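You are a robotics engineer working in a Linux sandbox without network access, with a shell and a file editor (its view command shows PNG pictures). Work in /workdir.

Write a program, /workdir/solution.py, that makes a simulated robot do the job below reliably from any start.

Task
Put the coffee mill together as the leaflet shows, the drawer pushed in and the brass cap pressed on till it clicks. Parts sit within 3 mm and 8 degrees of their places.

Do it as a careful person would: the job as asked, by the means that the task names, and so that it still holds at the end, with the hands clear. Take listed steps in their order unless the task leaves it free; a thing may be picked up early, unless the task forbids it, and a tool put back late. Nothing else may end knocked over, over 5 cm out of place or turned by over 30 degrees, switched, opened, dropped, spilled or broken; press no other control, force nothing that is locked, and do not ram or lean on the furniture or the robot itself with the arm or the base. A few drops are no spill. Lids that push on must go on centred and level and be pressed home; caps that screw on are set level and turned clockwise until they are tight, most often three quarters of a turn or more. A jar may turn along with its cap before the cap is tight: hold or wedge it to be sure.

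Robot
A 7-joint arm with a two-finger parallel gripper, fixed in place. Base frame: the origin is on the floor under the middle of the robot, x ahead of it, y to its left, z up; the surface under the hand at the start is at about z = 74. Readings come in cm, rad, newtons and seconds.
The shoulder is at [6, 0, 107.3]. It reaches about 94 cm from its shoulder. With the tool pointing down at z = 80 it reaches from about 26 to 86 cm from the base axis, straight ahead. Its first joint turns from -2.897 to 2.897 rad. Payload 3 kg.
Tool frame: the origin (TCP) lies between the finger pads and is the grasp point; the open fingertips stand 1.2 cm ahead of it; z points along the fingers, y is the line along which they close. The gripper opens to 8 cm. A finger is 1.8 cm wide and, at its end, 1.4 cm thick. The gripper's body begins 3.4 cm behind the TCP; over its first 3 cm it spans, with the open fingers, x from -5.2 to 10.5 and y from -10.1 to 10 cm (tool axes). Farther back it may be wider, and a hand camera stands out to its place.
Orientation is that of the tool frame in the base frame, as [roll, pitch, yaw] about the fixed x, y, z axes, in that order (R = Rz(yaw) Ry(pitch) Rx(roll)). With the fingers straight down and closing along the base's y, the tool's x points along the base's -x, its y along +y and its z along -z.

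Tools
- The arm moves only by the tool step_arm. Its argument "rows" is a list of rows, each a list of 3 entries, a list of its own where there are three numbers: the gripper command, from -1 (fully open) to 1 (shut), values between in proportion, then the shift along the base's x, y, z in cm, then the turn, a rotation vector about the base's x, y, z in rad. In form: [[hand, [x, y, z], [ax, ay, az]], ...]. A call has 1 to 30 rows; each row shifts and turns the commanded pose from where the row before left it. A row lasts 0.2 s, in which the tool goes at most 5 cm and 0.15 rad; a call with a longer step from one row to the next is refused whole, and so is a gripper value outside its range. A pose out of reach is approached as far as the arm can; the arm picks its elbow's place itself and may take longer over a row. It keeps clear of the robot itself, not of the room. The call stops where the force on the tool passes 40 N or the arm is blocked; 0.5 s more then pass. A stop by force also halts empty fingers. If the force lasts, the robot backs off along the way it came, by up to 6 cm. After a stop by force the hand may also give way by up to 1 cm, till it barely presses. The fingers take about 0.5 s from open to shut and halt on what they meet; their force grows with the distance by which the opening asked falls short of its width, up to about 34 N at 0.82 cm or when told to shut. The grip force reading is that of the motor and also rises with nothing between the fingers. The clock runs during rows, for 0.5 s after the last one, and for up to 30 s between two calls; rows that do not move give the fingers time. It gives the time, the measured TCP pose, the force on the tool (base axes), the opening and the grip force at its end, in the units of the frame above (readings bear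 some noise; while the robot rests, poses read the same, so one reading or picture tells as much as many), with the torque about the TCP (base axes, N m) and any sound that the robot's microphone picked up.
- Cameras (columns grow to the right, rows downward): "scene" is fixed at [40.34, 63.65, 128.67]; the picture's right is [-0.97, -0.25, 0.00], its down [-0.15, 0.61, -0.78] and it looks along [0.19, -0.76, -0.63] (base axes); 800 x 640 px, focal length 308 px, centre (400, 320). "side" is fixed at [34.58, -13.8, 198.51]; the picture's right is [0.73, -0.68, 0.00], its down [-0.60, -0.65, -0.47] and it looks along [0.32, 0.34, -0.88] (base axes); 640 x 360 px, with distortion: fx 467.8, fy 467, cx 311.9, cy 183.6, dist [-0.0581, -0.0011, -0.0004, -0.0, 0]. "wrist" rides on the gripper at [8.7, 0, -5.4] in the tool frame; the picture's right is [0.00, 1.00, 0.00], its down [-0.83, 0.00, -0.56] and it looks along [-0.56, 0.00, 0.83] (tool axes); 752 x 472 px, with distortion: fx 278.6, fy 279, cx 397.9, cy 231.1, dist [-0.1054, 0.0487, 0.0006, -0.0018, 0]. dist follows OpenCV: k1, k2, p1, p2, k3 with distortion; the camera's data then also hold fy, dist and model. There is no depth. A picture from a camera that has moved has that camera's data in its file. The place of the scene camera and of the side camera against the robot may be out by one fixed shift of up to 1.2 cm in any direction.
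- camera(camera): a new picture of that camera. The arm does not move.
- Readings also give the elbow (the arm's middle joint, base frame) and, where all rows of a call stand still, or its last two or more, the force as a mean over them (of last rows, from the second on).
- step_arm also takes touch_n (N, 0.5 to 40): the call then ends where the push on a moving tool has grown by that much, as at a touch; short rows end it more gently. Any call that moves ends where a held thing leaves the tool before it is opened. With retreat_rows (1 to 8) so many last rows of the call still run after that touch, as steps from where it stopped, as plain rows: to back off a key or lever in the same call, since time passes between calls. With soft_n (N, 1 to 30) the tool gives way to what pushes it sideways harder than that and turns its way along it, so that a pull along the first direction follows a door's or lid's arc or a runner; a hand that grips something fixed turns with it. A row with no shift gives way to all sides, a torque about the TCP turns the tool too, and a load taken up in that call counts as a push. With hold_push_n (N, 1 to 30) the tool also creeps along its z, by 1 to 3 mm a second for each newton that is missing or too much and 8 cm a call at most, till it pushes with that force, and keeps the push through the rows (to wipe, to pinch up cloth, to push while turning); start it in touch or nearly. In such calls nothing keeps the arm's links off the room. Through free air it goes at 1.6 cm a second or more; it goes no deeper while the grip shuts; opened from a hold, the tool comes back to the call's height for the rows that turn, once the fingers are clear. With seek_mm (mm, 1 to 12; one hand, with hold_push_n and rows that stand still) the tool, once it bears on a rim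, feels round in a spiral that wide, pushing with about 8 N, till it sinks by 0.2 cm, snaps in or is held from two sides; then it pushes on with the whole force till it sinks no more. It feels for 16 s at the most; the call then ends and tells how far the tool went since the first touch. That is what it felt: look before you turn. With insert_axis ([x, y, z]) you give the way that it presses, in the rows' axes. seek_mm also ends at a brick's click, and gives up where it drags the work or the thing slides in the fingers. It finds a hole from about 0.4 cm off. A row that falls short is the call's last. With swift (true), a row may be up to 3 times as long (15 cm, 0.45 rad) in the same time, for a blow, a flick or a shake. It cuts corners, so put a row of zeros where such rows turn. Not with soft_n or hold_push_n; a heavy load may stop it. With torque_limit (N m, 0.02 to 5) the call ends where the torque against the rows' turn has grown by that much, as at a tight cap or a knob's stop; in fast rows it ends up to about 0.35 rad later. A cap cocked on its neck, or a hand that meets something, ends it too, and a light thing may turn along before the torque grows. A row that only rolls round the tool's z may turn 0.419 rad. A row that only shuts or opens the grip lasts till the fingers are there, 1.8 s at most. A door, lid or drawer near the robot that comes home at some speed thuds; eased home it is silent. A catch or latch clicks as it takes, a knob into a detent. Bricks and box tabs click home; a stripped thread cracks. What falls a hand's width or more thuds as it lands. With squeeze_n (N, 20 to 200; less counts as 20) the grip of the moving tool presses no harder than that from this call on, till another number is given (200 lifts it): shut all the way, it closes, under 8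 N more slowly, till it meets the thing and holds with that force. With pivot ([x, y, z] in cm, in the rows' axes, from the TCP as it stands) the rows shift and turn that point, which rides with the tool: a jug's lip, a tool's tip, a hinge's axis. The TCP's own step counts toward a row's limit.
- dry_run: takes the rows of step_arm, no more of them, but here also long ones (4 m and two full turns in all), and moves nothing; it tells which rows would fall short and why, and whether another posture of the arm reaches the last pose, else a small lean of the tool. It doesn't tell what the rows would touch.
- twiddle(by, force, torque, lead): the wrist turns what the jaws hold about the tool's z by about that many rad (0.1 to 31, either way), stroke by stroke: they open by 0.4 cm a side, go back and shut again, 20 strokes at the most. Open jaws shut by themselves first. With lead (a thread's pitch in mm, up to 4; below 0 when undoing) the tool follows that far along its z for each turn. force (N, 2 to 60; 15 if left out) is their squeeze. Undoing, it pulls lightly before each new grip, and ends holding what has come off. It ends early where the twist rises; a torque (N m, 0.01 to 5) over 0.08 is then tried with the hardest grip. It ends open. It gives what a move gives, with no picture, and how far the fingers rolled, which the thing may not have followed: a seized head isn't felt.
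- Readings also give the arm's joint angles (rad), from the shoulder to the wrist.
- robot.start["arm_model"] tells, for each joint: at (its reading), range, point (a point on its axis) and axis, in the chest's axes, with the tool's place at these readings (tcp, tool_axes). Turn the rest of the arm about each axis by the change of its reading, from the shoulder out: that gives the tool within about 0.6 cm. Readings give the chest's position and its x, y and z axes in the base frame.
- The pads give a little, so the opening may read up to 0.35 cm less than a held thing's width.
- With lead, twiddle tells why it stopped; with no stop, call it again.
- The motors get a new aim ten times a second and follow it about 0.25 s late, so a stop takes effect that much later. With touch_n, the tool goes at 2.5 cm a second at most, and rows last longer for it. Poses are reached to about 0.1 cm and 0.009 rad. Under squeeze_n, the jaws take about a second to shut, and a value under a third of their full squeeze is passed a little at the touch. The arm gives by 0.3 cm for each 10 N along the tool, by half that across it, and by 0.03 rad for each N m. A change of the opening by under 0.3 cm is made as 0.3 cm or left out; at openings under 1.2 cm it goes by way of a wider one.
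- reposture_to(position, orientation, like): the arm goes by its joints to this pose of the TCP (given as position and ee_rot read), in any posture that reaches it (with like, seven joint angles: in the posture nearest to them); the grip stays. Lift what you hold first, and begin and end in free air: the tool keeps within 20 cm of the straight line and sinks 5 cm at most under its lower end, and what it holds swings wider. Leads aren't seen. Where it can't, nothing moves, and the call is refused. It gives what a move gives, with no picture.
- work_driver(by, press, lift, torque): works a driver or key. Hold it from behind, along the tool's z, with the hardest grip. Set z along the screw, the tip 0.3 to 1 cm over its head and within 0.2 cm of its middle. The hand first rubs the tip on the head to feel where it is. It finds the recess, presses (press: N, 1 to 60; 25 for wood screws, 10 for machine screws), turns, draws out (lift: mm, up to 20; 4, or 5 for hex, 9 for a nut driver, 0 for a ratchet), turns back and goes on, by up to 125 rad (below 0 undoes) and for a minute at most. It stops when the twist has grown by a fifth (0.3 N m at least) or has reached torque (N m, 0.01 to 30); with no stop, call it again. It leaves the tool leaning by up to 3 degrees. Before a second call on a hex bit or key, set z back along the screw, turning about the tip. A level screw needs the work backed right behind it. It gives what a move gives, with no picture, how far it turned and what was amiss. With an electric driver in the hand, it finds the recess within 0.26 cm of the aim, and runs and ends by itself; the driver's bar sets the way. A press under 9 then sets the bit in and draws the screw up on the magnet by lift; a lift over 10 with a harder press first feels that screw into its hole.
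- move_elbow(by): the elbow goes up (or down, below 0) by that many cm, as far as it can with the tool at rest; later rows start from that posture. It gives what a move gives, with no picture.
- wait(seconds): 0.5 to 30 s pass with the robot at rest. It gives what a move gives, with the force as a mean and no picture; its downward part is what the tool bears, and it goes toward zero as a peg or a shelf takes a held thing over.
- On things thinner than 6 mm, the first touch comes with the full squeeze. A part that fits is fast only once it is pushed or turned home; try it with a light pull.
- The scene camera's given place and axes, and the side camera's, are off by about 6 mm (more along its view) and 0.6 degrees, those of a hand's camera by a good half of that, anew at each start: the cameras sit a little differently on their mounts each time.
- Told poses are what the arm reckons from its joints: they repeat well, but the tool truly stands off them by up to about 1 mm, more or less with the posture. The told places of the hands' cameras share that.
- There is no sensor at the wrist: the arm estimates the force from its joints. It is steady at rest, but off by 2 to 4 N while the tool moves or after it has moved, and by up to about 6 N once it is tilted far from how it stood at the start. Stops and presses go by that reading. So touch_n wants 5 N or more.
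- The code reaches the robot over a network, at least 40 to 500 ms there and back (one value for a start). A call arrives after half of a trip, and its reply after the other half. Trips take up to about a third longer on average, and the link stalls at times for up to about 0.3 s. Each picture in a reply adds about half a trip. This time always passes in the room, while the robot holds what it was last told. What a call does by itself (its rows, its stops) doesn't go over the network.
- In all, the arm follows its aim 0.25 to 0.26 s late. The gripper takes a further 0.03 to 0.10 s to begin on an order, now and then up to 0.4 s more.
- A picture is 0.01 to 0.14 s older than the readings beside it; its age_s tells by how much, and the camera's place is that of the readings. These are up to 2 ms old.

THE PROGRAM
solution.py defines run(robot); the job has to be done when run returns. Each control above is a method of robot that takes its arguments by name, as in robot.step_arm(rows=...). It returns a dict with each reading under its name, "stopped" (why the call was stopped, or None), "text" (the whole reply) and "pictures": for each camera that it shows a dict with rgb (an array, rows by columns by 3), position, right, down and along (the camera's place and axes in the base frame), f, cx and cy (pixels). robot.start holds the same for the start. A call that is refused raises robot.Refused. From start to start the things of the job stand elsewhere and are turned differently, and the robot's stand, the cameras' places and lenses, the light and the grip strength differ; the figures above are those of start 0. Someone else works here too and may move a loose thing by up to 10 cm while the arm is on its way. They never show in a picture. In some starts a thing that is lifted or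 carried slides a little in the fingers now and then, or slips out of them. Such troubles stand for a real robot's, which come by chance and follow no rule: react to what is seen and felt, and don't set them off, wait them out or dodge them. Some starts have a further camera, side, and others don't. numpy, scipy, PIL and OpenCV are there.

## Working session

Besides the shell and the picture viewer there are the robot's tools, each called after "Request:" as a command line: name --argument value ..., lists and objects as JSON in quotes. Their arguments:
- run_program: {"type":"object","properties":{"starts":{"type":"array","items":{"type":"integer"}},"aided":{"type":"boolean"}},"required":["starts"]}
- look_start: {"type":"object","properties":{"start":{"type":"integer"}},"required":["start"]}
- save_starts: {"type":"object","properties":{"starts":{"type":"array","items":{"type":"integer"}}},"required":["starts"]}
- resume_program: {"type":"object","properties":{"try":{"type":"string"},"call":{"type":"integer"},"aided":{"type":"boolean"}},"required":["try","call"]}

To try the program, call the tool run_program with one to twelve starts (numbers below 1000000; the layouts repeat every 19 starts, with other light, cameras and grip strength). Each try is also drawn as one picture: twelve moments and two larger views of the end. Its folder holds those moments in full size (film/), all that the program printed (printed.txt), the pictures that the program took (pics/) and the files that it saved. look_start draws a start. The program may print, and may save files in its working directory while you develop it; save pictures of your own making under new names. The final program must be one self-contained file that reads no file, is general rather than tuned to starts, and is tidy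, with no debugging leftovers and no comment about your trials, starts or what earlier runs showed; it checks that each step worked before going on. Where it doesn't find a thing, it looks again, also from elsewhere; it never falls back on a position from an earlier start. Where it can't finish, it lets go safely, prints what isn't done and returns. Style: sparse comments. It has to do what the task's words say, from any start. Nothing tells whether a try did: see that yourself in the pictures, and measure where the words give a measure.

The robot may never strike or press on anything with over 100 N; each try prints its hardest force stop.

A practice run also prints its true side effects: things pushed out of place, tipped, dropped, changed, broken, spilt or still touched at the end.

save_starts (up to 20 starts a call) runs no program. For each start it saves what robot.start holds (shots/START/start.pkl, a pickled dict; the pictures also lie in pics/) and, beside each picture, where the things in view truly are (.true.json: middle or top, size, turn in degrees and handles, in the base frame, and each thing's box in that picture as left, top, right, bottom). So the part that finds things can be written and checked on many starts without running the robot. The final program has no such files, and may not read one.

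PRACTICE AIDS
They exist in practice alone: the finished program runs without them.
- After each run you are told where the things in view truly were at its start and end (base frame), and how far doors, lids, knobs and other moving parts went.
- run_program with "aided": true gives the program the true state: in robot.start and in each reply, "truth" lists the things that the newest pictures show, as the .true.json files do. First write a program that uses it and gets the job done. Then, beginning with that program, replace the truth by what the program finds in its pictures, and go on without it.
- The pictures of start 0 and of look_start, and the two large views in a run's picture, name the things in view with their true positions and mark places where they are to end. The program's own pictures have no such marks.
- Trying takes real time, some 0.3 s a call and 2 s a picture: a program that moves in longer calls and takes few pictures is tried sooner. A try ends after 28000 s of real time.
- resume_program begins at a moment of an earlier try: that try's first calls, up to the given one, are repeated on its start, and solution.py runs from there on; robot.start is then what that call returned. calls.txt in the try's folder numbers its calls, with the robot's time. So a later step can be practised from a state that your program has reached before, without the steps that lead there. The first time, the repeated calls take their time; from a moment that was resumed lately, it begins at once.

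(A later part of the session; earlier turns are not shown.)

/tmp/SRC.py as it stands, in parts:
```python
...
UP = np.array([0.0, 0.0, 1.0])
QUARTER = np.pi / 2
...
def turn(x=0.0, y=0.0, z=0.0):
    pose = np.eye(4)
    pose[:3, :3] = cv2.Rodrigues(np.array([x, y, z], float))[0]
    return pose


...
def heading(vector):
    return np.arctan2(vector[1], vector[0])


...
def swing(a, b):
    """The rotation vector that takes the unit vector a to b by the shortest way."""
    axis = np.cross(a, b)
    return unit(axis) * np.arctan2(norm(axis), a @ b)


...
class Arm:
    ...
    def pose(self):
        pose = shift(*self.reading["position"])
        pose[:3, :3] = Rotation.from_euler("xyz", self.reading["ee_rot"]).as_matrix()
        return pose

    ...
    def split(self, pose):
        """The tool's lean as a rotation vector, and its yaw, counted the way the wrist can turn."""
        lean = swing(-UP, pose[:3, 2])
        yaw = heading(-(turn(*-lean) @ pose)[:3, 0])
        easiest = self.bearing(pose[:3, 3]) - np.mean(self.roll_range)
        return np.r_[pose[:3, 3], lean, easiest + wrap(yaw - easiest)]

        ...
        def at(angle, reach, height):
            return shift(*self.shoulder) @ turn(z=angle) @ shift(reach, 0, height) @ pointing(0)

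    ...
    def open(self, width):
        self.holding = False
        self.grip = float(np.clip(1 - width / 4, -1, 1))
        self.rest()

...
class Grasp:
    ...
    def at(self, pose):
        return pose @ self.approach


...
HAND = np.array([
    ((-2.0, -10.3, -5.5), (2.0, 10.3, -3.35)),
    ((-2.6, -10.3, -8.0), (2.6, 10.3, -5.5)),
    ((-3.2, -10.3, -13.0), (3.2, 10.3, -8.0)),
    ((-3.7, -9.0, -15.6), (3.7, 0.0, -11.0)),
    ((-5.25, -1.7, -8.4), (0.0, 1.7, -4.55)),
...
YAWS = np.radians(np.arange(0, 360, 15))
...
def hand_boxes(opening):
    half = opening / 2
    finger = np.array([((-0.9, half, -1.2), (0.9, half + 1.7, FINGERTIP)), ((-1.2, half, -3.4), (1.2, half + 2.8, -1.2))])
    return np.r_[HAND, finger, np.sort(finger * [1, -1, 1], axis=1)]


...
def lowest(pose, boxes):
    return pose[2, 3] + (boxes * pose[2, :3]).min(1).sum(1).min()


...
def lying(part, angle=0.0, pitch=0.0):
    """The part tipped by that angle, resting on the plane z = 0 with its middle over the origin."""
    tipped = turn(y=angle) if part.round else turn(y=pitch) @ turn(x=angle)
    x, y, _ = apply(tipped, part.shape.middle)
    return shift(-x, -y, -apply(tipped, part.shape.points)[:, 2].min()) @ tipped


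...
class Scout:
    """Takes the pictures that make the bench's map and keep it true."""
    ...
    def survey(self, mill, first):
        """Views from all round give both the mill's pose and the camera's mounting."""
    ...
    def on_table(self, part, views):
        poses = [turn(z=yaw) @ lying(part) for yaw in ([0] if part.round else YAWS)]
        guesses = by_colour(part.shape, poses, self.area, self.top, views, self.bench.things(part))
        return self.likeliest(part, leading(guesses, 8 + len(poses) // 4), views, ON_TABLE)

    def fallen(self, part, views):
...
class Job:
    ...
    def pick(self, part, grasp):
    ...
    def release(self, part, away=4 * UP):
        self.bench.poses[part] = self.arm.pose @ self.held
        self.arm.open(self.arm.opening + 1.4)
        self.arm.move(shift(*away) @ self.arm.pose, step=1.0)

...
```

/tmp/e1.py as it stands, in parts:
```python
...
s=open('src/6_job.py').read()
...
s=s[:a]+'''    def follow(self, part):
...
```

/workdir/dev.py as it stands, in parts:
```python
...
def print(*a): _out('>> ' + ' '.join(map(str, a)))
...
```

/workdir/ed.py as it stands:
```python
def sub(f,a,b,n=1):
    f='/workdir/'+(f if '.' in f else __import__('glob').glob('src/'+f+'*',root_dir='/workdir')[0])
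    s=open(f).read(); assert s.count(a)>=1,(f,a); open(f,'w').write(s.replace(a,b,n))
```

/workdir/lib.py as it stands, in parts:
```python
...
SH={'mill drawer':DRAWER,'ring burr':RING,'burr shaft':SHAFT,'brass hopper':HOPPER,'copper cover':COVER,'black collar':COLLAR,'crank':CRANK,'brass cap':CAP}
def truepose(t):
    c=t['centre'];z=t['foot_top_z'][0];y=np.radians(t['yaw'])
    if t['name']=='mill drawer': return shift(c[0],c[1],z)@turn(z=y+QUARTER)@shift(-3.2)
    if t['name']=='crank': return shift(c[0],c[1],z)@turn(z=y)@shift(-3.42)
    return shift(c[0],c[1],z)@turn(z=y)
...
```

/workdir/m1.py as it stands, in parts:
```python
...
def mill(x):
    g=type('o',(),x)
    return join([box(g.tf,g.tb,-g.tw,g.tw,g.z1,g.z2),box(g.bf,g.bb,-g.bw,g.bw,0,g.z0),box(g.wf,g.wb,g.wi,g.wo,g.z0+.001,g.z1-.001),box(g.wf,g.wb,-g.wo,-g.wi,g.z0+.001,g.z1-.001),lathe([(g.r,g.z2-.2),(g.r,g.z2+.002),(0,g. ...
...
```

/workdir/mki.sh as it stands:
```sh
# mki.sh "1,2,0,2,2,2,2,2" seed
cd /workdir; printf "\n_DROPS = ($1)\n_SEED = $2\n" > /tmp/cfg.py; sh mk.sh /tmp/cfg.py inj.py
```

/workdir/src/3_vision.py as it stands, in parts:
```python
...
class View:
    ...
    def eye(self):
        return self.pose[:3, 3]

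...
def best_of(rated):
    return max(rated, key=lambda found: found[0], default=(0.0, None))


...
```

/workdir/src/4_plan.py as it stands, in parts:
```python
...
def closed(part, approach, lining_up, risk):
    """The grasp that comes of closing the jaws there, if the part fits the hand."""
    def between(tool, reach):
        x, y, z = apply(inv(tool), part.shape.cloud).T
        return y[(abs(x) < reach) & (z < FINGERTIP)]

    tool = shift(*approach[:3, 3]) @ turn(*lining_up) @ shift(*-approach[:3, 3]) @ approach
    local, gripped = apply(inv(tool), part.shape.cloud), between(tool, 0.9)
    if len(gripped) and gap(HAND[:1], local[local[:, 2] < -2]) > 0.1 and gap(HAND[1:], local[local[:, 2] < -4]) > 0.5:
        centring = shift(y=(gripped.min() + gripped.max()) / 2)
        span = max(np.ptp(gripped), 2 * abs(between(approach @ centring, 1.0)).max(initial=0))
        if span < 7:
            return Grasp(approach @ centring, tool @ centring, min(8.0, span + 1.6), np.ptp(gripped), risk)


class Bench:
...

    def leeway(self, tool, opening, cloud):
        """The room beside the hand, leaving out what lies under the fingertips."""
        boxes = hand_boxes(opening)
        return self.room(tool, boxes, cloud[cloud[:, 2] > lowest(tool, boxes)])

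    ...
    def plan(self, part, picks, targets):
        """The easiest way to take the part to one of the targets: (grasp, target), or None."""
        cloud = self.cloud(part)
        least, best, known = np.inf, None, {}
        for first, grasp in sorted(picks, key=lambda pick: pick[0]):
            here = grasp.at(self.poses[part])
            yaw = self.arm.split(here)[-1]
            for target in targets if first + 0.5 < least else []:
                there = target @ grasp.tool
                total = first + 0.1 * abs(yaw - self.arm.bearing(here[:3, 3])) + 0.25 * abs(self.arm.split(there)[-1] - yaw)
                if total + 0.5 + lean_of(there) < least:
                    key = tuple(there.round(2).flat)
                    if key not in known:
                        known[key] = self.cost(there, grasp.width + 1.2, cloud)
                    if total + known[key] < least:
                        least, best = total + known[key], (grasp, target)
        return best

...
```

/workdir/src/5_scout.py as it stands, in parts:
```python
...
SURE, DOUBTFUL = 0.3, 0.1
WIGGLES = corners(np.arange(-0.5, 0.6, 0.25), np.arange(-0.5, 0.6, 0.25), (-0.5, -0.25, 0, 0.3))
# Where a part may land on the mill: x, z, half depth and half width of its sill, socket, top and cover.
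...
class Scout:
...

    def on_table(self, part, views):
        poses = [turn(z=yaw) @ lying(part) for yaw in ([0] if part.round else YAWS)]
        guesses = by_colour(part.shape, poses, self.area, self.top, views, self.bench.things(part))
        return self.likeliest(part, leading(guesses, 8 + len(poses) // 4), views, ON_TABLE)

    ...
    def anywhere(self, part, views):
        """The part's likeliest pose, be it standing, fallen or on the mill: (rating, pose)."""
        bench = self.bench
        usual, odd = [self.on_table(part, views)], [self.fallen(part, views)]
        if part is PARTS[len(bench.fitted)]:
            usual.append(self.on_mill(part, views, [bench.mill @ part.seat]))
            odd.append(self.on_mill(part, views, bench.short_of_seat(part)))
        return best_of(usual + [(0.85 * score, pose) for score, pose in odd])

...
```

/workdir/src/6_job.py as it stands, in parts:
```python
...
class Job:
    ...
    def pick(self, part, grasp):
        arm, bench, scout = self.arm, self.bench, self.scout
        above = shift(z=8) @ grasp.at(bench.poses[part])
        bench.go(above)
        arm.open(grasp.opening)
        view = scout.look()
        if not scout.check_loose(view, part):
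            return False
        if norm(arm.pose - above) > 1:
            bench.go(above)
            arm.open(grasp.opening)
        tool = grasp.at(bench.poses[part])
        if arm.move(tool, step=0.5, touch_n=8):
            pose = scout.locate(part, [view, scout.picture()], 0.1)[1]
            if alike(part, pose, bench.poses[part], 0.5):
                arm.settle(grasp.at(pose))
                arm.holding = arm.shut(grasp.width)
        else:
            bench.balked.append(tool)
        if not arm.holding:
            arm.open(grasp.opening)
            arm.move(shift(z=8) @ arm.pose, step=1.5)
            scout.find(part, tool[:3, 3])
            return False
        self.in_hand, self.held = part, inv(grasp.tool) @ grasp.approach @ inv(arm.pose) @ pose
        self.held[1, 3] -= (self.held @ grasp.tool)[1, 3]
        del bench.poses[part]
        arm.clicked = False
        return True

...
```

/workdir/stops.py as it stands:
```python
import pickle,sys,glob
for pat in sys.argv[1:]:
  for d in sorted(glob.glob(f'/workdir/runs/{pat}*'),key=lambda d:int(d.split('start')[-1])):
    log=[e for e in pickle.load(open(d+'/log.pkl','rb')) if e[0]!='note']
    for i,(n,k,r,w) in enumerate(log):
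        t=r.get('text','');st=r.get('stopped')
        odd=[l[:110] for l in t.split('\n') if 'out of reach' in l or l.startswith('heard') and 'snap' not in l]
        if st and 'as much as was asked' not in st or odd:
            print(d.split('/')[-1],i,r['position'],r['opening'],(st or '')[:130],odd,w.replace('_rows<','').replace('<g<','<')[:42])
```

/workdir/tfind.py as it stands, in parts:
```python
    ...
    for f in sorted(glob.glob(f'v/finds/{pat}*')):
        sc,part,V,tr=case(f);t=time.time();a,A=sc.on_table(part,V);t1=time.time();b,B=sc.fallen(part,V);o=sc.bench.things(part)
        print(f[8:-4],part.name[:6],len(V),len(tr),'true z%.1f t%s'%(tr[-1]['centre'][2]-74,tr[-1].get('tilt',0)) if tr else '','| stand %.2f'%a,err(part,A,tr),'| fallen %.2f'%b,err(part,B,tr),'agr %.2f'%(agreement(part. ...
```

```bash
cd /workdir && cat >> ed.py <<'EOF'
def cut(f,a,b,new):
    import glob
    f=glob.glob('/workdir/src/'+f+'*')[0];s=open(f).read();i=s.index(a);j=s.index(b,i);open(f,'w').write(s[:i]+new+s[j:])
EOF
cat > /tmp/e5.py <<'EOF'
from ed import sub,cut
sub('6','inv(grasp.tool) @ grasp.approach @ inv(arm.pose) @ pose','inv(arm.pose) @ grasp.at(pose) @ inv(grasp.tool)')
sub('4','''    local, gripped = apply''','''    if part.round and abs(tool[2, 1]) < 0.7:
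        tool = turn(z=QUARTER - heading(tool[:, 1])) @ tool
        tool = turn(z=np.pi * (tool[0, 2] < -0.01)) @ tool
    local, gripped = apply''')
sub('4','''        for first, grasp in sorted(picks, key=lambda pick: pick[0]):
            here = grasp.at(self.poses[part])
            yaw = self.arm.split(here)[-1]
            for target in targets if first + 0.5 < least else []:
''','''        for first, grasp in sorted(picks, key=lambda pick: pick[0]) if targets else []:
            if first + 0.5 > least or not self.above_table(targets[0] @ grasp.tool, grasp.width + 1.4):
                continue
            here = grasp.at(self.poses[part])
            yaw = self.arm.split(here)[-1]
            for target in targets:
''')
sub('4','''    def leeway(self''','''    def above_table(self, tool, opening):
        return min(lowest(tool, HAND) - 0.45, lowest(tool, hand_boxes(opening))) > self.mill[2, 3]

    def leeway(self''')
sub('5','''    def on_table(self, part, views):
        poses = [turn(z=yaw) @ lying(part) for yaw in ([0] if part.round else YAWS)]
''','''    def on_table(self, part, views, degrees=0):
        on_end = part.round and degrees % 180 == 0
        poses = [turn(z=yaw) @ lying(part, np.radians(degrees)) for yaw in ([0] if on_end else YAWS)]
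''')
sub('5','''        usual, odd = [self.on_table(part, views)], [self.fallen(part, views)]
''','''        usual = [self.on_table(part, views, degrees) for degrees in RESTS.get(part, [0])]
        odd = [self.fallen(part, views)]
''')
sub('5','WIGGLES =','RESTS = {shaft: (0, 94.7), cover: (0, 180), cap: (0, 90, 180)}\nWIGGLES =')
sub('tfind.py',"a,A=sc.on_table(part,V);","R=[sc.on_table(part,V,d) for d in RESTS.get(part,[0])];a,A=best_of(R);")
sub('tfind.py',"'| stand %.2f'%a","'| rest',*['%.2f'%r[0] for r in R]")
EOF
python -c "exec(open('/tmp/e5.py').read())"
export OMP_NUM_THREADS=1 OPENBLAS_NUM_THREADS=1; (timeout 570 python tfall.py 0 28 > v/o1 2>&1 &  timeout 570 python tfind.py 023_start17_008 023_start17_009 025_start12_0190 025_start12_0201 026_start9_0[89] 026_start9_00[34] 024_start2 025_start10_03 025_start4_00 026_start7_00[34] 026_start3_04[45] > v/o2 2>&1; wait); cat v/o1 v/o2
```

```text
16 shaft 94.7 [-15.8  -4.6] -8>87 r0.0 t0 h0 6s
12 shaft 94.7 [17.6  0.3] rank|0>-5 r4.3 t90 h0|-16>79 r-0.7 t0 h0 23s
10  burr 90 [ 7.4 14.7] -16>63 r3.0 t11 h-0 6s
0 opper 82 [-4.4 13.3] -23>59 r0.0 t0 h-0 5s
7 cover 180 [-11.2   9.9] -23>88 r0.9 t68 h3 13s
0 crank 76 [ -7.6 -18.2] -23>51 r2.9 t0 h-0 3s
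15 cap 90 [7.9 9.1] 23>23 r0.0 t90 h0|-16>51 r2.1 t22 h0 18s
13 rawer 0 [-12.3 -11. ] over 2s
17 rawer 90 [-18.   -7.6] burr|cap|0>0 r2.0 t90 h-0|0>0 r2.0 t90 h-0|0>0 r2.0 t90 h-0|0>0 r2.0 t90 h-0|0>0 r2.0 t90 h-0|LOOP 32s
13 cap 180 [ 7.8 -6.4] 42>-29 r2.9 t108 h-0|-23>44 r2.1 t22 h-0 31s
2 ollar 0 [-16.2  -6.7]  2s
2 opper 0 [  5.3 -11.2]  2s
13 crank 0 [11.  14.3] 0>0 r0.0 t0 h-0 11s
18 shaft 0 [18.1  5. ] rank 8s
15 shaft 94.7 [15.2 -5.3] rank|-16>-21 r0.3 t90 h0|-16>81 r2.4 t0 h0 12s
7 shaft 94.7 [17.   6.7] -16>79 r0.3 t0 h0 7s
8  burr 90 [-1.4 10.9] cap|8>52 r1.0 t45 h-0 27s
8 opper 82 [-18.4  -1.4] cap|-16>66 r0.0 t0 h-0 26s
10 cover 180 [ 4.5 10.1] 42>-29 r0.0 t108 h-0|-23>88 r0.9 t68 h3 29s
18 crank 76 [ -8.5 -15.4] -23>53 r0.0 t0 h0 3s
10 cap 90 [ 10.9 -12.7] 16>16 r2.0 t90 h-0|-16>-16 r0.0 t90 h-0|-23>44 r2.1 t22 h-0 25s
17 rawer 0 [-12.  -13.8] burr|cap 9s
0 rawer 90 [-6.6 14.3] haft|burr|cap|0>0 r2.0 t90 h-0|0>0 r2.0 t90 h-0|0>0 r2.0 t90 h-0|0>0 r2.0 t90 h-0|LOOP 41s
3 cap 180 [-13.   -0.7] -23>48 r0.9 t108 h0|-23>56 r0.9 t11 h0 29s
4 ollar 0 [ 4.7 13.7] rank 12s
1 opper 0 [13.3 -0.7] 0>0 r0.0 t0 h-0 5s
4 crank 0 [-17.3   1.9]  1s
18 shaft 0 [ -8.2 -12.4] rank 8s
023_start17_0082 cap 3 3 true z0.9 t90 | rest 0.25 0.27 0.21  0.3/ 90 | fallen 0.28  0.5/158 agr 0.57 2+8s
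023_start17_0093 cap 3 3 true z0.9 t90 | rest 0.25 0.38 0.24  0.1/ 90 | fallen 0.34  0.1/157 agr 0.60 2+8s
025_start12_0190 burr s 3 3 true z0.8 t95 | rest 0.18 0.39  0.2/ 94 | fallen 0.38  0.3/ 92 agr 0.61 2+12s
025_start12_0201 burr s 3 3 true z0.8 t95 | rest 0.19 0.42  0.3/ 94 | fallen 0.40  0.6/ 84 agr 0.53 2+9s
026_start9_0821 crank 3 3 true z1.5 t0 | rest 0.48  0.1/  0 | fallen 0.48  0.1/  0 agr 0.82 0+21s
026_start9_0832 crank 3 3 true z1.5 t0 | rest 0.45  0.1/  0 | fallen 0.48  0.1/  0 agr 0.85 1+18s
026_start9_0885 cap 3 3 true z0.9 t0 | rest 0.32 0.19 0.23  0.0/  0 | fallen 0.33  0.0/  0 agr 0.81 1+8s
026_start9_0896 cap 3 3 true z0.9 t0 | rest 0.45 0.19 0.20  0.0/  0 | fallen 0.44  0.0/  0 agr 0.91 2+7s
026_start9_0918 cap 3 3 true z0.9 t0 | rest 0.32 0.18 0.21  0.0/  0 | fallen 0.33  0.1/  0 agr 0.81 2+9s
026_start9_0929 cap 3 3 true z0.9 t0 | rest 0.44 0.21 0.20  0.0/  0 | fallen 0.43  0.0/  0 agr 0.91 2+8s
026_start9_0032 cap 3 3 true z0.9 t0 | rest 0.42 0.25 0.25  0.1/  0 | fallen 0.43  0.1/  0 agr 0.88 2+8s
026_start9_0043 cap 3 3 true z0.9 t0 | rest 0.48 0.26 0.22  0.1/  0 | fallen 0.49  0.1/  0 agr 0.87 2+7s
024_start2_0044 cap 3 3 true z0.9 t0 | rest 0.39 0.26 0.27  0.1/  0 | fallen 0.40  0.1/  0 agr 0.88 2+9s
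024_start2_0055 cap 3 3 true z0.9 t0 | rest 0.45 0.27 0.23  0.0/  0 | fallen 0.47  0.1/  0 agr 0.84 2+9s
025_start10_0369 cap 3 3 true z0.9 t0 | rest 0.41 0.25 0.24  0.0/  0 | fallen 0.41  0.1/  0 agr 0.89 2+10s
025_start10_0380 cap 3 3 true z0.9 t0 | rest 0.45 0.25 0.26  0.0/  0 | fallen 0.46  0.1/  0 agr 0.90 2+10s
025_start4_0032 cap 3 3 true z0.9 t0 | rest 0.33 0.19 0.21  0.1/  0 | fallen 0.35  0.2/  0 agr 0.86 2+10s
025_start4_0043 cap 3 3 true z0.9 t0 | rest 0.43 0.21 0.19  0.1/  0 | fallen 0.43  0.1/  0 agr 0.89 2+9s
026_start7_0032 cap 3 3 true z0.9 t0 | rest 0.33 0.19 0.23  0.0/  0 | fallen 0.34  0.0/  0 agr 0.85 2+8s
026_start7_0043 cap 3 3 true z0.9 t0 | rest 0.41 0.24 0.22  0.0/  0 | fallen 0.43  0.0/  0 agr 0.88 2+7s
026_start3_0445 cover 3 0  | rest 0.00 0.39 ?/  0 | fallen 0.42 ?/175 agr 0.66 1+14s
026_start3_0456 cover 3 0  | rest 0.05 0.40 ?/  0 | fallen 0.43 ?/178 agr 0.61 1+14s
```

```bash
cd /workdir && cat > /tmp/e6.py <<'EOF'
from ed import sub,cut
sub('4','turn(y=norm(swing(UP, axis)))','turn(y=np.arctan2(norm(axis[:2]), axis[2]))')
sub('4','np.arange(0, part.steady + 0.01, 0.2)]','np.linspace(0, part.steady, 4)]')
sub('6','''        self.release(part)
        self.bench.poses[part] = target
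''','''        across = self.arm.pose[:3, 1]
        self.release(part, 4 * (UP - across[2] * across))
        self.bench.poses[part] = target
''')
EOF
python -c "exec(open('/tmp/e6.py').read())"
cat > tdet2.py <<'EOF'
from tfind import *
for s in map(int,sys.argv[1:]):
    t0=time.time();log,M,mount,V,tr=survey(s)
    class A: pass
    arm=A();arm.robot=A();arm.robot.start=log[0][2];arm.pose=np.eye(4);out=[]
    Scout.find_mill=lambda s:(0,0);Scout.survey=lambda s,a,b:(M,V);Scout.find=lambda s,p,n:out.append('FIND')
    if not hasattr(Scout,'o'): Scout.o=Scout.on_table
    def ot(sc,p,v):
        r,T=sc.o(p,v);name=next(n for n in SH if SH[n] is p.shape)
        e=norm((truepose(tr[name])-T)[:2,3]) if name in tr and T is not None else np.nan
        out.append('%s %.2f%s'%(p.name[-4:],r,'' if e<.4 else ' BAD%.1f'%e));return r,T
    Scout.on_table=ot;Scout(arm);print(s,*out,'%.0fs'%(time.time()-t0),flush=True)
EOF
export OMP_NUM_THREADS=1 OPENBLAS_NUM_THREADS=1; (timeout 400 python tfall.py 1 14 8,0,0,0,0,0,0 > v/o1 2>&1 &  timeout 570 python tdet2.py $(seq 0 18) > v/o2 2>&1; wait); cat v/o1 v/o2; sh mki.sh "0,0,2,0,1,0,1,1" 1
```

```text
8 rawer 90 [-16.3  -4.1] over|cap|0>0 r2.0 t51 h-0 32s
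9 shaft 94.7 [-5.7 16.3] cap|-16>79 r-0.7 t0 h0 17s
18 shaft 94.7 [-3.3 16.4] rank|-16>79 r-0.7 t0 h0 14s
2 shaft 94.7 [19.3 -4.4] -16>83 r4.2 t0 h-0 7s
5 shaft 94.7 [5.6 9. ] 16>25 r6.4 t90 h0|-8>87 r-0.7 t0 h0 14s
10 shaft 94.7 [-12.8 -11.3] -23>74 r2.4 t0 h-0 8s
8 shaft 94.7 [ -7.  -16.2] cap|42>-53 r1.2 t0 h-0 28s
0 rawer 90 [-18.1   3.1] haft|burr|cap|0>0 r2.0 t51 h-0 29s
17 shaft 94.7 [14.5  2.3] cap|16>23 r2.4 t90 h-0|-8>87 r-0.7 t0 h-0 21s
0 shaft 94.7 [ 0.4 15.6] -16>79 r2.1 t0 h-0 8s
16 shaft 94.7 [ 6.9 14.4] -23>72 r0.0 t0 h0 8s
4 shaft 94.7 [ -9.2 -13.6] rank|llar|-16>79 r0.0 t0 h0 59s
16 shaft 94.7 [ 4.6 13.3] -16>79 r0.7 t0 h0 7s
16 shaft 94.7 [-0.5 10.2] 42>-53 r1.0 t0 h0 7s
0 over 0.43 awer 0.57 pper 0.41 burr 0.58 rank 0.38 llar 0.48 cap 0.30 haft 0.34 FIND 18s
1 over 0.47 awer 0.68 pper 0.48 burr 0.51 rank 0.39 llar 0.44 cap 0.45 haft 0.43 16s
2 over 0.44 awer 0.56 pper 0.54 burr 0.57 rank 0.52 llar 0.50 cap 0.38 haft 0.53 16s
3 over 0.49 awer 0.62 pper 0.32 burr 0.57 rank 0.44 llar 0.48 cap 0.34 haft 0.41 14s
4 over 0.51 awer 0.56 pper 0.44 burr 0.61 rank 0.40 llar 0.52 cap 0.28 haft 0.52 FIND 21s
5 over 0.49 awer 0.56 pper 0.53 burr 0.62 rank 0.41 llar 0.49 cap 0.38 haft 0.49 15s
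6 over 0.40 awer 0.66 pper 0.50 burr 0.51 rank 0.48 llar 0.47 cap 0.48 haft 0.48 15s
7 over 0.50 awer 0.56 pper 0.38 burr 0.57 rank 0.41 llar 0.31 cap 0.28 haft 0.44 FIND 16s
8 over 0.47 awer 0.58 pper 0.49 burr 0.41 rank 0.47 llar 0.44 cap 0.44 haft 0.47 17s
9 over 0.40 awer 0.54 pper 0.47 burr 0.45 rank 0.35 llar 0.46 cap 0.15 BAD0.8 haft 0.51 FIND 17s
10 over 0.43 awer 0.64 pper 0.46 burr 0.57 rank 0.46 llar 0.45 cap 0.41 haft 0.47 15s
11 over 0.46 awer 0.62 pper 0.49 burr 0.62 rank 0.51 llar 0.51 cap 0.38 haft 0.47 18s
12 over 0.48 awer 0.56 pper 0.37 burr 0.44 rank 0.51 llar 0.48 cap 0.40 haft 0.45 15s
13 over 0.52 awer 0.67 pper 0.42 burr 0.54 rank 0.55 llar 0.45 cap 0.30 haft 0.39 FIND 15s
14 over 0.48 awer 0.44 pper 0.54 burr 0.53 rank 0.47 llar 0.48 cap 0.41 haft 0.52 19s
15 over 0.47 awer 0.70 pper 0.36 burr 0.60 rank 0.44 llar 0.35 cap 0.40 haft 0.53 16s
16 over 0.40 awer 0.55 pper 0.42 burr 0.53 rank 0.38 llar 0.32 cap 0.27 haft 0.46 FIND 18s
17 over 0.44 awer 0.36 pper 0.40 burr 0.58 rank 0.47 llar 0.37 cap 0.41 haft 0.50 17s
18 over 0.40 awer 0.72 pper 0.44 burr 0.46 rank 0.50 llar 0.35 cap 0.36 haft 0.50 16s
```

Request:
run_program --starts '[2,5,7,11,13,16]' --aided true

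```text
start 2: the program ran to its end; ended at 1118 s after 507 calls; force stops 0; side effects: none; picture: runs/027_start2/film.png
truly, at the start (base frame, cm): mill drawer middle [64.5, 21.8, 76.0], turned 126.0 degrees; ring burr middle [57.5, -25.4, 75.3], turned -179.0 degrees; burr shaft middle [68.4, 7.5, 79.5], turned -124.0 degrees; brass hopper middle [56.9, 6.6, 76.3], turned 95.0 degrees; copper cover middle [50.1, -35.2, 75.0], turned -75.0 degrees; black collar middle [74.6, -17.9, 74.6], turned -47.0 degrees; crank middle [64.9, -28.7, 75.5], turned 108.0 degrees; brass cap middle [46.6, -8.1, 74.9], turned -79.0 degrees
truly, at the end (base frame, cm): mill drawer middle [59.5, -9.1, 77.0], turned -90.0 degrees; ring burr middle [61.5, -9.1, 81.4], turned 177.0 degrees; burr shaft middle [61.5, -9.1, 85.6], turned -149.0 degrees; brass hopper middle [61.5, -9.0, 83.9], turned 92.0 degrees; copper cover middle [61.5, -9.0, 86.6], turned -62.0 degrees; black collar middle [61.5, -9.1, 88.3], turned -42.0 degrees; crank middle [61.6, -12.7, 90.2], turned -89.0 degrees; brass cap middle [61.5, -9.1, 91.0], turned -78.0 degrees; leaflet middle [94.3, -18.0, 87.3], turned -91.0 degrees
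drawer | ring burr | burr shaft! | burr shaft! | burr shaft | hopper | cover! | cover | collar | crank! | crank | cap! | cap | coffee mill is put together. | cpu 269

start 5: the program ran to its end; ended at 1266 s after 567 calls; force stops 0; side effects: none; picture: runs/027_start5/film.png
truly, at the start (base frame, cm): mill drawer middle [38.5, 3.5, 76.0], turned 121.0 degrees; ring burr middle [45.7, -7.0, 75.3], turned 86.0 degrees; burr shaft middle [58.4, 10.2, 79.5], turned -114.0 degrees; brass hopper middle [74.7, 1.4, 76.3], turned 39.0 degrees; copper cover middle [44.9, -23.3, 75.0], turned 106.0 degrees; black collar middle [63.2, -29.7, 74.6], turned -160.0 degrees; crank middle [50.5, -43.2, 75.5], turned 135.0 degrees; brass cap middle [71.9, -20.5, 74.9], turned -34.0 degrees
truly, at the end (base frame, cm): mill drawer middle [59.5, -8.9, 77.0], turned -90.0 degrees; ring burr middle [61.5, -9.0, 81.4], turned 105.0 degrees; burr shaft middle [61.6, -8.9, 85.6], turned -87.0 degrees; brass hopper middle [61.5, -9.0, 83.9], turned -13.0 degrees; copper cover middle [61.6, -9.0, 86.6], turned 96.0 degrees; black collar middle [61.6, -9.0, 88.3], turned -168.0 degrees; crank middle [61.7, -12.5, 90.2], turned -87.0 degrees; brass cap middle [61.6, -9.0, 91.0], turned -38.0 degrees; leaflet middle [92.8, -10.1, 87.3], turned -95.0 degrees
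drawer | ring burr | burr shaft! | burr shaft! | burr shaft | hopper | cover! | cover | collar | crank! | crank! | crank | cap! | cap | coffee mill is put together. | cpu 348

start 7: the program ran to its end; ended at 969 s after 418 calls; force stops 0; side effects: none; picture: runs/027_start7/film.png
truly, at the start (base frame, cm): mill drawer middle [74.4, 7.0, 76.0], turned 72.0 degrees; ring burr middle [79.0, -11.3, 75.3], turned -123.0 degrees; burr shaft middle [53.6, -1.5, 79.5], turned -107.0 degrees; brass hopper middle [55.8, -37.5, 76.3], turned 16.0 degrees; copper cover middle [39.4, -14.4, 75.0], turned -169.0 degrees; black collar middle [53.3, -51.8, 74.6], turned 171.0 degrees; crank middle [51.8, -26.7, 75.5], turned -155.0 degrees; brass cap middle [65.5, -39.2, 74.9], turned 117.0 degrees
truly, at the end (base frame, cm): mill drawer middle [59.5, -14.0, 77.0], turned -90.0 degrees; ring burr middle [61.6, -14.1, 81.4], turned -123.0 degrees; burr shaft middle [55.0, 0.8, 74.8], turned 27.0 degrees; brass hopper middle [55.8, -37.5, 76.3], turned 16.0 degrees; copper cover middle [37.5, -20.0, 75.0], turned -176.0 degrees; black collar middle [53.3, -51.8, 74.6], turned 171.0 degrees; crank middle [51.8, -26.7, 75.5], turned -155.0 degrees; brass cap middle [65.5, -39.2, 74.9], turned 117.0 degrees
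drawer | ring burr | burr shaft! | burr shaft! | burr shaft! | Stopped, because the burr shaft was not found. Not fitted: b | cpu 355

start 11: the program ran to its end; ended at 705 s after 285 calls; force stops 0; side effects: none; picture: runs/027_start11/film.png
truly, at the start (base frame, cm): mill drawer middle [37.3, 47.0, 76.0], turned 155.0 degrees; ring burr middle [50.1, 14.6, 75.3], turned 1.0 degrees; burr shaft middle [60.4, 42.2, 79.5], turned -81.0 degrees; brass hopper middle [58.6, 16.5, 76.3], turned -127.0 degrees; copper cover middle [70.6, 14.8, 75.0], turned -61.0 degrees; black collar middle [44.9, 18.6, 74.6], turned 179.0 degrees; crank middle [71.1, 24.7, 75.5], turned 128.0 degrees; brass cap middle [67.4, 2.1, 74.9], turned -180.0 degrees
truly, at the end (base frame, cm): mill drawer middle [54.5, 31.0, 77.0], turned -90.0 degrees; ring burr middle [56.5, 31.1, 81.4], turned -1.0 degrees; burr shaft middle [47.5, 36.0, 75.5], turned -31.0 degrees; brass hopper middle [58.6, 16.5, 76.3], turned -127.0 degrees; copper cover middle [70.6, 14.8, 75.0], turned -61.0 degrees; black collar middle [44.9, 18.6, 74.6], turned 179.0 degrees; crank middle [35.4, 28.0, 75.5], turned -91.0 degrees; brass cap middle [67.4, 2.1, 74.9], turned -180.0 degrees
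drawer | ring burr | burr shaft! | burr shaft! | Stopped, because the burr shaft was not found. Not fitted: b | cpu 258

start 13: the program ran to its end; ended at 1365 s after 567 calls; force stops 0; side effects: none; picture: runs/027_start13/film.png
truly, at the start (base frame, cm): mill drawer middle [67.7, 8.3, 76.0], turned -154.0 degrees; ring burr middle [54.5, -1.9, 75.3], turned -84.0 degrees; burr shaft middle [62.8, -7.2, 79.5], turned -116.0 degrees; brass hopper middle [77.3, -45.9, 76.3], turned 106.0 degrees; copper cover middle [41.1, -18.3, 75.0], turned 109.0 degrees; black collar middle [73.1, -32.3, 74.6], turned -54.0 degrees; crank middle [58.6, -33.9, 75.5], turned 12.0 degrees; brass cap middle [41.1, -48.7, 74.9], turned -85.0 degrees
truly, at the end (base frame, cm): mill drawer middle [59.5, -19.1, 77.0], turned -90.0 degrees; ring burr middle [61.5, -19.0, 81.4], turned -84.0 degrees; burr shaft middle [61.5, -19.1, 85.6], turned 30.0 degrees; brass hopper middle [61.5, -19.0, 83.9], turned 113.0 degrees; copper cover middle [61.5, -19.1, 86.6], turned 106.0 degrees; black collar middle [61.5, -19.1, 88.3], turned -55.0 degrees; crank middle [61.6, -22.7, 90.2], turned -90.0 degrees; brass cap middle [61.6, -19.2, 91.1], turned -88.0 degrees; leaflet middle [88.9, -12.2, 87.3], turned -88.0 degrees
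drawer | ring burr | burr shaft! | burr shaft! | burr shaft | hopper | cover! | cover | collar | crank! | crank | cap! | cap | coffee mill is put together. | cpu 322

start 16: the program ran to its end; ended at 952 s after 436 calls; force stops 0; side effects: none; picture: runs/027_start16/film.png
truly, at the start (base frame, cm): mill drawer middle [45.8, 62.6, 76.0], turned 134.0 degrees; ring burr middle [40.4, 44.0, 75.3], turned 7.0 degrees; burr shaft middle [51.1, 49.1, 79.5], turned -68.0 degrees; brass hopper middle [71.0, 28.7, 76.3], turned -41.0 degrees; copper cover middle [78.9, 15.3, 75.0], turned -70.0 degrees; black collar middle [47.3, 24.5, 74.6], turned -60.0 degrees; crank middle [65.4, 18.5, 75.5], turned 74.0 degrees; brass cap middle [43.8, 29.8, 74.9], turned -99.0 degrees
truly, at the end (base frame, cm): mill drawer middle [55.5, 35.7, 77.0], turned -45.0 degrees; ring burr middle [56.9, 37.1, 81.4], turned 7.0 degrees; burr shaft middle [57.0, 37.1, 85.6], turned -136.0 degrees; brass hopper middle [56.9, 37.1, 83.9], turned -42.0 degrees; copper cover middle [57.0, 37.2, 86.6], turned -71.0 degrees; black collar middle [56.9, 37.1, 88.3], turned -59.0 degrees; crank middle [61.1, 25.4, 75.2], turned 66.0 degrees; brass cap middle [40.1, 33.0, 74.9], turned -95.0 degrees; leaflet middle [83.1, 45.5, 87.3], turned -55.0 degrees
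drawer | ring burr | burr shaft! | burr shaft! | burr shaft | hopper | cover! | cover | collar | crank! | Stopped, because the hand cannot get at the crank. Not fitte | cpu 297
```

```bash
cd /workdir && python summ.py 027 | sed -E 's/ i[0-9]:-?[0-9.]+//g; s/ r\.[3-6][0-9]//g'; python stops.py 027 | grep -v "out of reach" | grep -v "thud" | cut -c1-200; python mkfind.py 027 >/dev/null; ls v/finds | grep -E "027_start(7|11)_" | tr '\n' ' '
```

```text
027_start2 | (cap) | drawer SLID0.49@54 | ring | shaft FIND(burr shaft 11.5,11.4,0.8/95)@116 | (shaft) put_down!Dropped()@150 FIND(burr shaft 11.7,13.0,0.8/95)@151 | (shaft) | shaft | hopper | cover FIND(cover -5.2,-11.9,1.0/0)@264 | cover FIND(collar 13.1,-8.9,0.6/0)@288 | collar | crank FIND(crank 3.0,-19.1,1.5/0)@378 | crank e5:0.04 | cap FIND(cap -14.7,7.3,0.9/0)@442 | cap press
027_start5 | (ring) | drawer | ring FIND(ring burr -14.7,8.2,1.3/0)@88 MISS@108 | ring i10:-0.03 | shaft FIND(burr shaft -10.2,11.3,0.8/95)@152 | (shaft) put_down!Dropped()@182 FIND(burr shaft -11.3,11.9,0.8/95)@183 | (shaft) SLID1.90@216 | shaft FIND(burr shaft -10.5,15.9,5.5/0)@224 MISS@244 | shaft SLID0.38@262 | hopper | cover FIND(cover -16.5,-14.1,1.1/0)@313 | cover | collar | crank FIND(crank -10.3,-31.2,1.5/0)@403 | crank FIND(crank -9.4,-28.8,1.5/0)@437 | crank e4:-0.07 | cap FIND(cap 7.5,-7.2,0.9/0)@503 | cap press
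027_start7 FIND(cap 4.0,-25.2,0.9/0)@22 | (cover) | drawer SLID1.21@76 | ring | shaft FIND(burr shaft 2.6,14.1,0.8/95)@137 | (shaft) SLID4.03@172 | shaft FIND(burr shaft -3.2,17.6,5.5/0)@179 FIND(burr shaft 3.6,12.0,0.8/95)@209 | (shaft) | shaft FIND(burr shaft -3.9,15.7,0.8/95)@251 MISS@271 | (shaft) | shaft FIND(burr shaft False)@301 FIND(burr shaft False)@359 assemble!Failed('the burr shaft was not found')@416
027_start11 | (crank) | drawer | ring | shaft FIND(burr shaft -4.2,14.9,0.8/95)@117 | (shaft) SLID1.76@155 | shaft FIND(burr shaft False)@171 FIND(burr shaft False)@227 assemble!Failed('the burr shaft was not found')@283
027_start13 | (cover) | drawer | ring | shaft FIND(burr shaft 3.3,19.6,0.8/95)@115 | (shaft) | shaft FIND(burr shaft -13.1,26.7,0.8/95)@166 | (shaft) | shaft | hopper | cover FIND(cover -15.0,-9.8,1.1/0)@315 | cover | collar FIND(collar 15.4,-17.3,0.6/0)@375 MISS@395 | collar | crank FIND(crank -3.1,-15.0,1.5/0)@437 | crank e3:0.07 | cap FIND(cap -18.6,-27.1,0.9/0)@503 | cap press
027_start16 FIND(cap -14.5,4.1,0.9/0)@22 | (collar) | (cap) | drawer | ring | shaft FIND(burr shaft 9.8,9.0,0.8/95)@151 | (shaft) FIND(burr shaft 9.8,8.9,0.8/95)@177 | shaft FIND(burr shaft -4.5,13.7,5.5/0)@230 | shaft | hopper | cover FIND(cover 0.0,-13.7,1.0/0)@319 | cover | collar | crank FIND(crank -5.4,-11.2,1.2/76)@414 next_move!Failed('the hand cannot get at the crank')@434 assemble!Failed('the hand cannot get at the crank')@434
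027_start2 150 [70.18, 7.3, 81.74] 0.0 stopped in row 8: the held thing left the tool; the commanded pose is now the measured one [] move<travel<go<carry<_carry<put_down<handl
027_start5 182 [50.74, 3.15, 79.96] 0.0 stopped in row 5: the held thing left the tool; the commanded pose is now the measured one [] move<travel<go<carry<_carry<put_down<handl
027_start5 436 [55.99, -33.99, 77.33] 0.0 stopped in row 6: the held thing left the tool; the commanded pose is now the measured one [] move<travel<go<carry<_carry<stack<handle<i
027_start11_0127.pkl 027_start11_0139.pkl 027_start11_0180.pkl 027_start11_0191.pkl 027_start11_0216.pkl 027_start11_0227.pkl 027_start11_0236.pkl 027_start11_0247.pkl 027_start11_0272.pkl 027_start11_0283.pkl 027_start7_0032.pkl 027_start7_0043.pkl 027_start7_0146.pkl 027_start7_0158.pkl 027_start7_0188.pkl 027_start7_0199.pkl 027_start7_0218.pkl 027_start7_0229.pkl 027_start7_0260.pkl 027_start7_0271.pkl 027_start7_0310.pkl 027_start7_0321.pkl 027_start7_0348.pkl 027_start7_0359.pkl 027_start7_0368.pkl 027_start7_0379.pkl 027_start7_0405.pkl 027_start7_0416.pkl 
```

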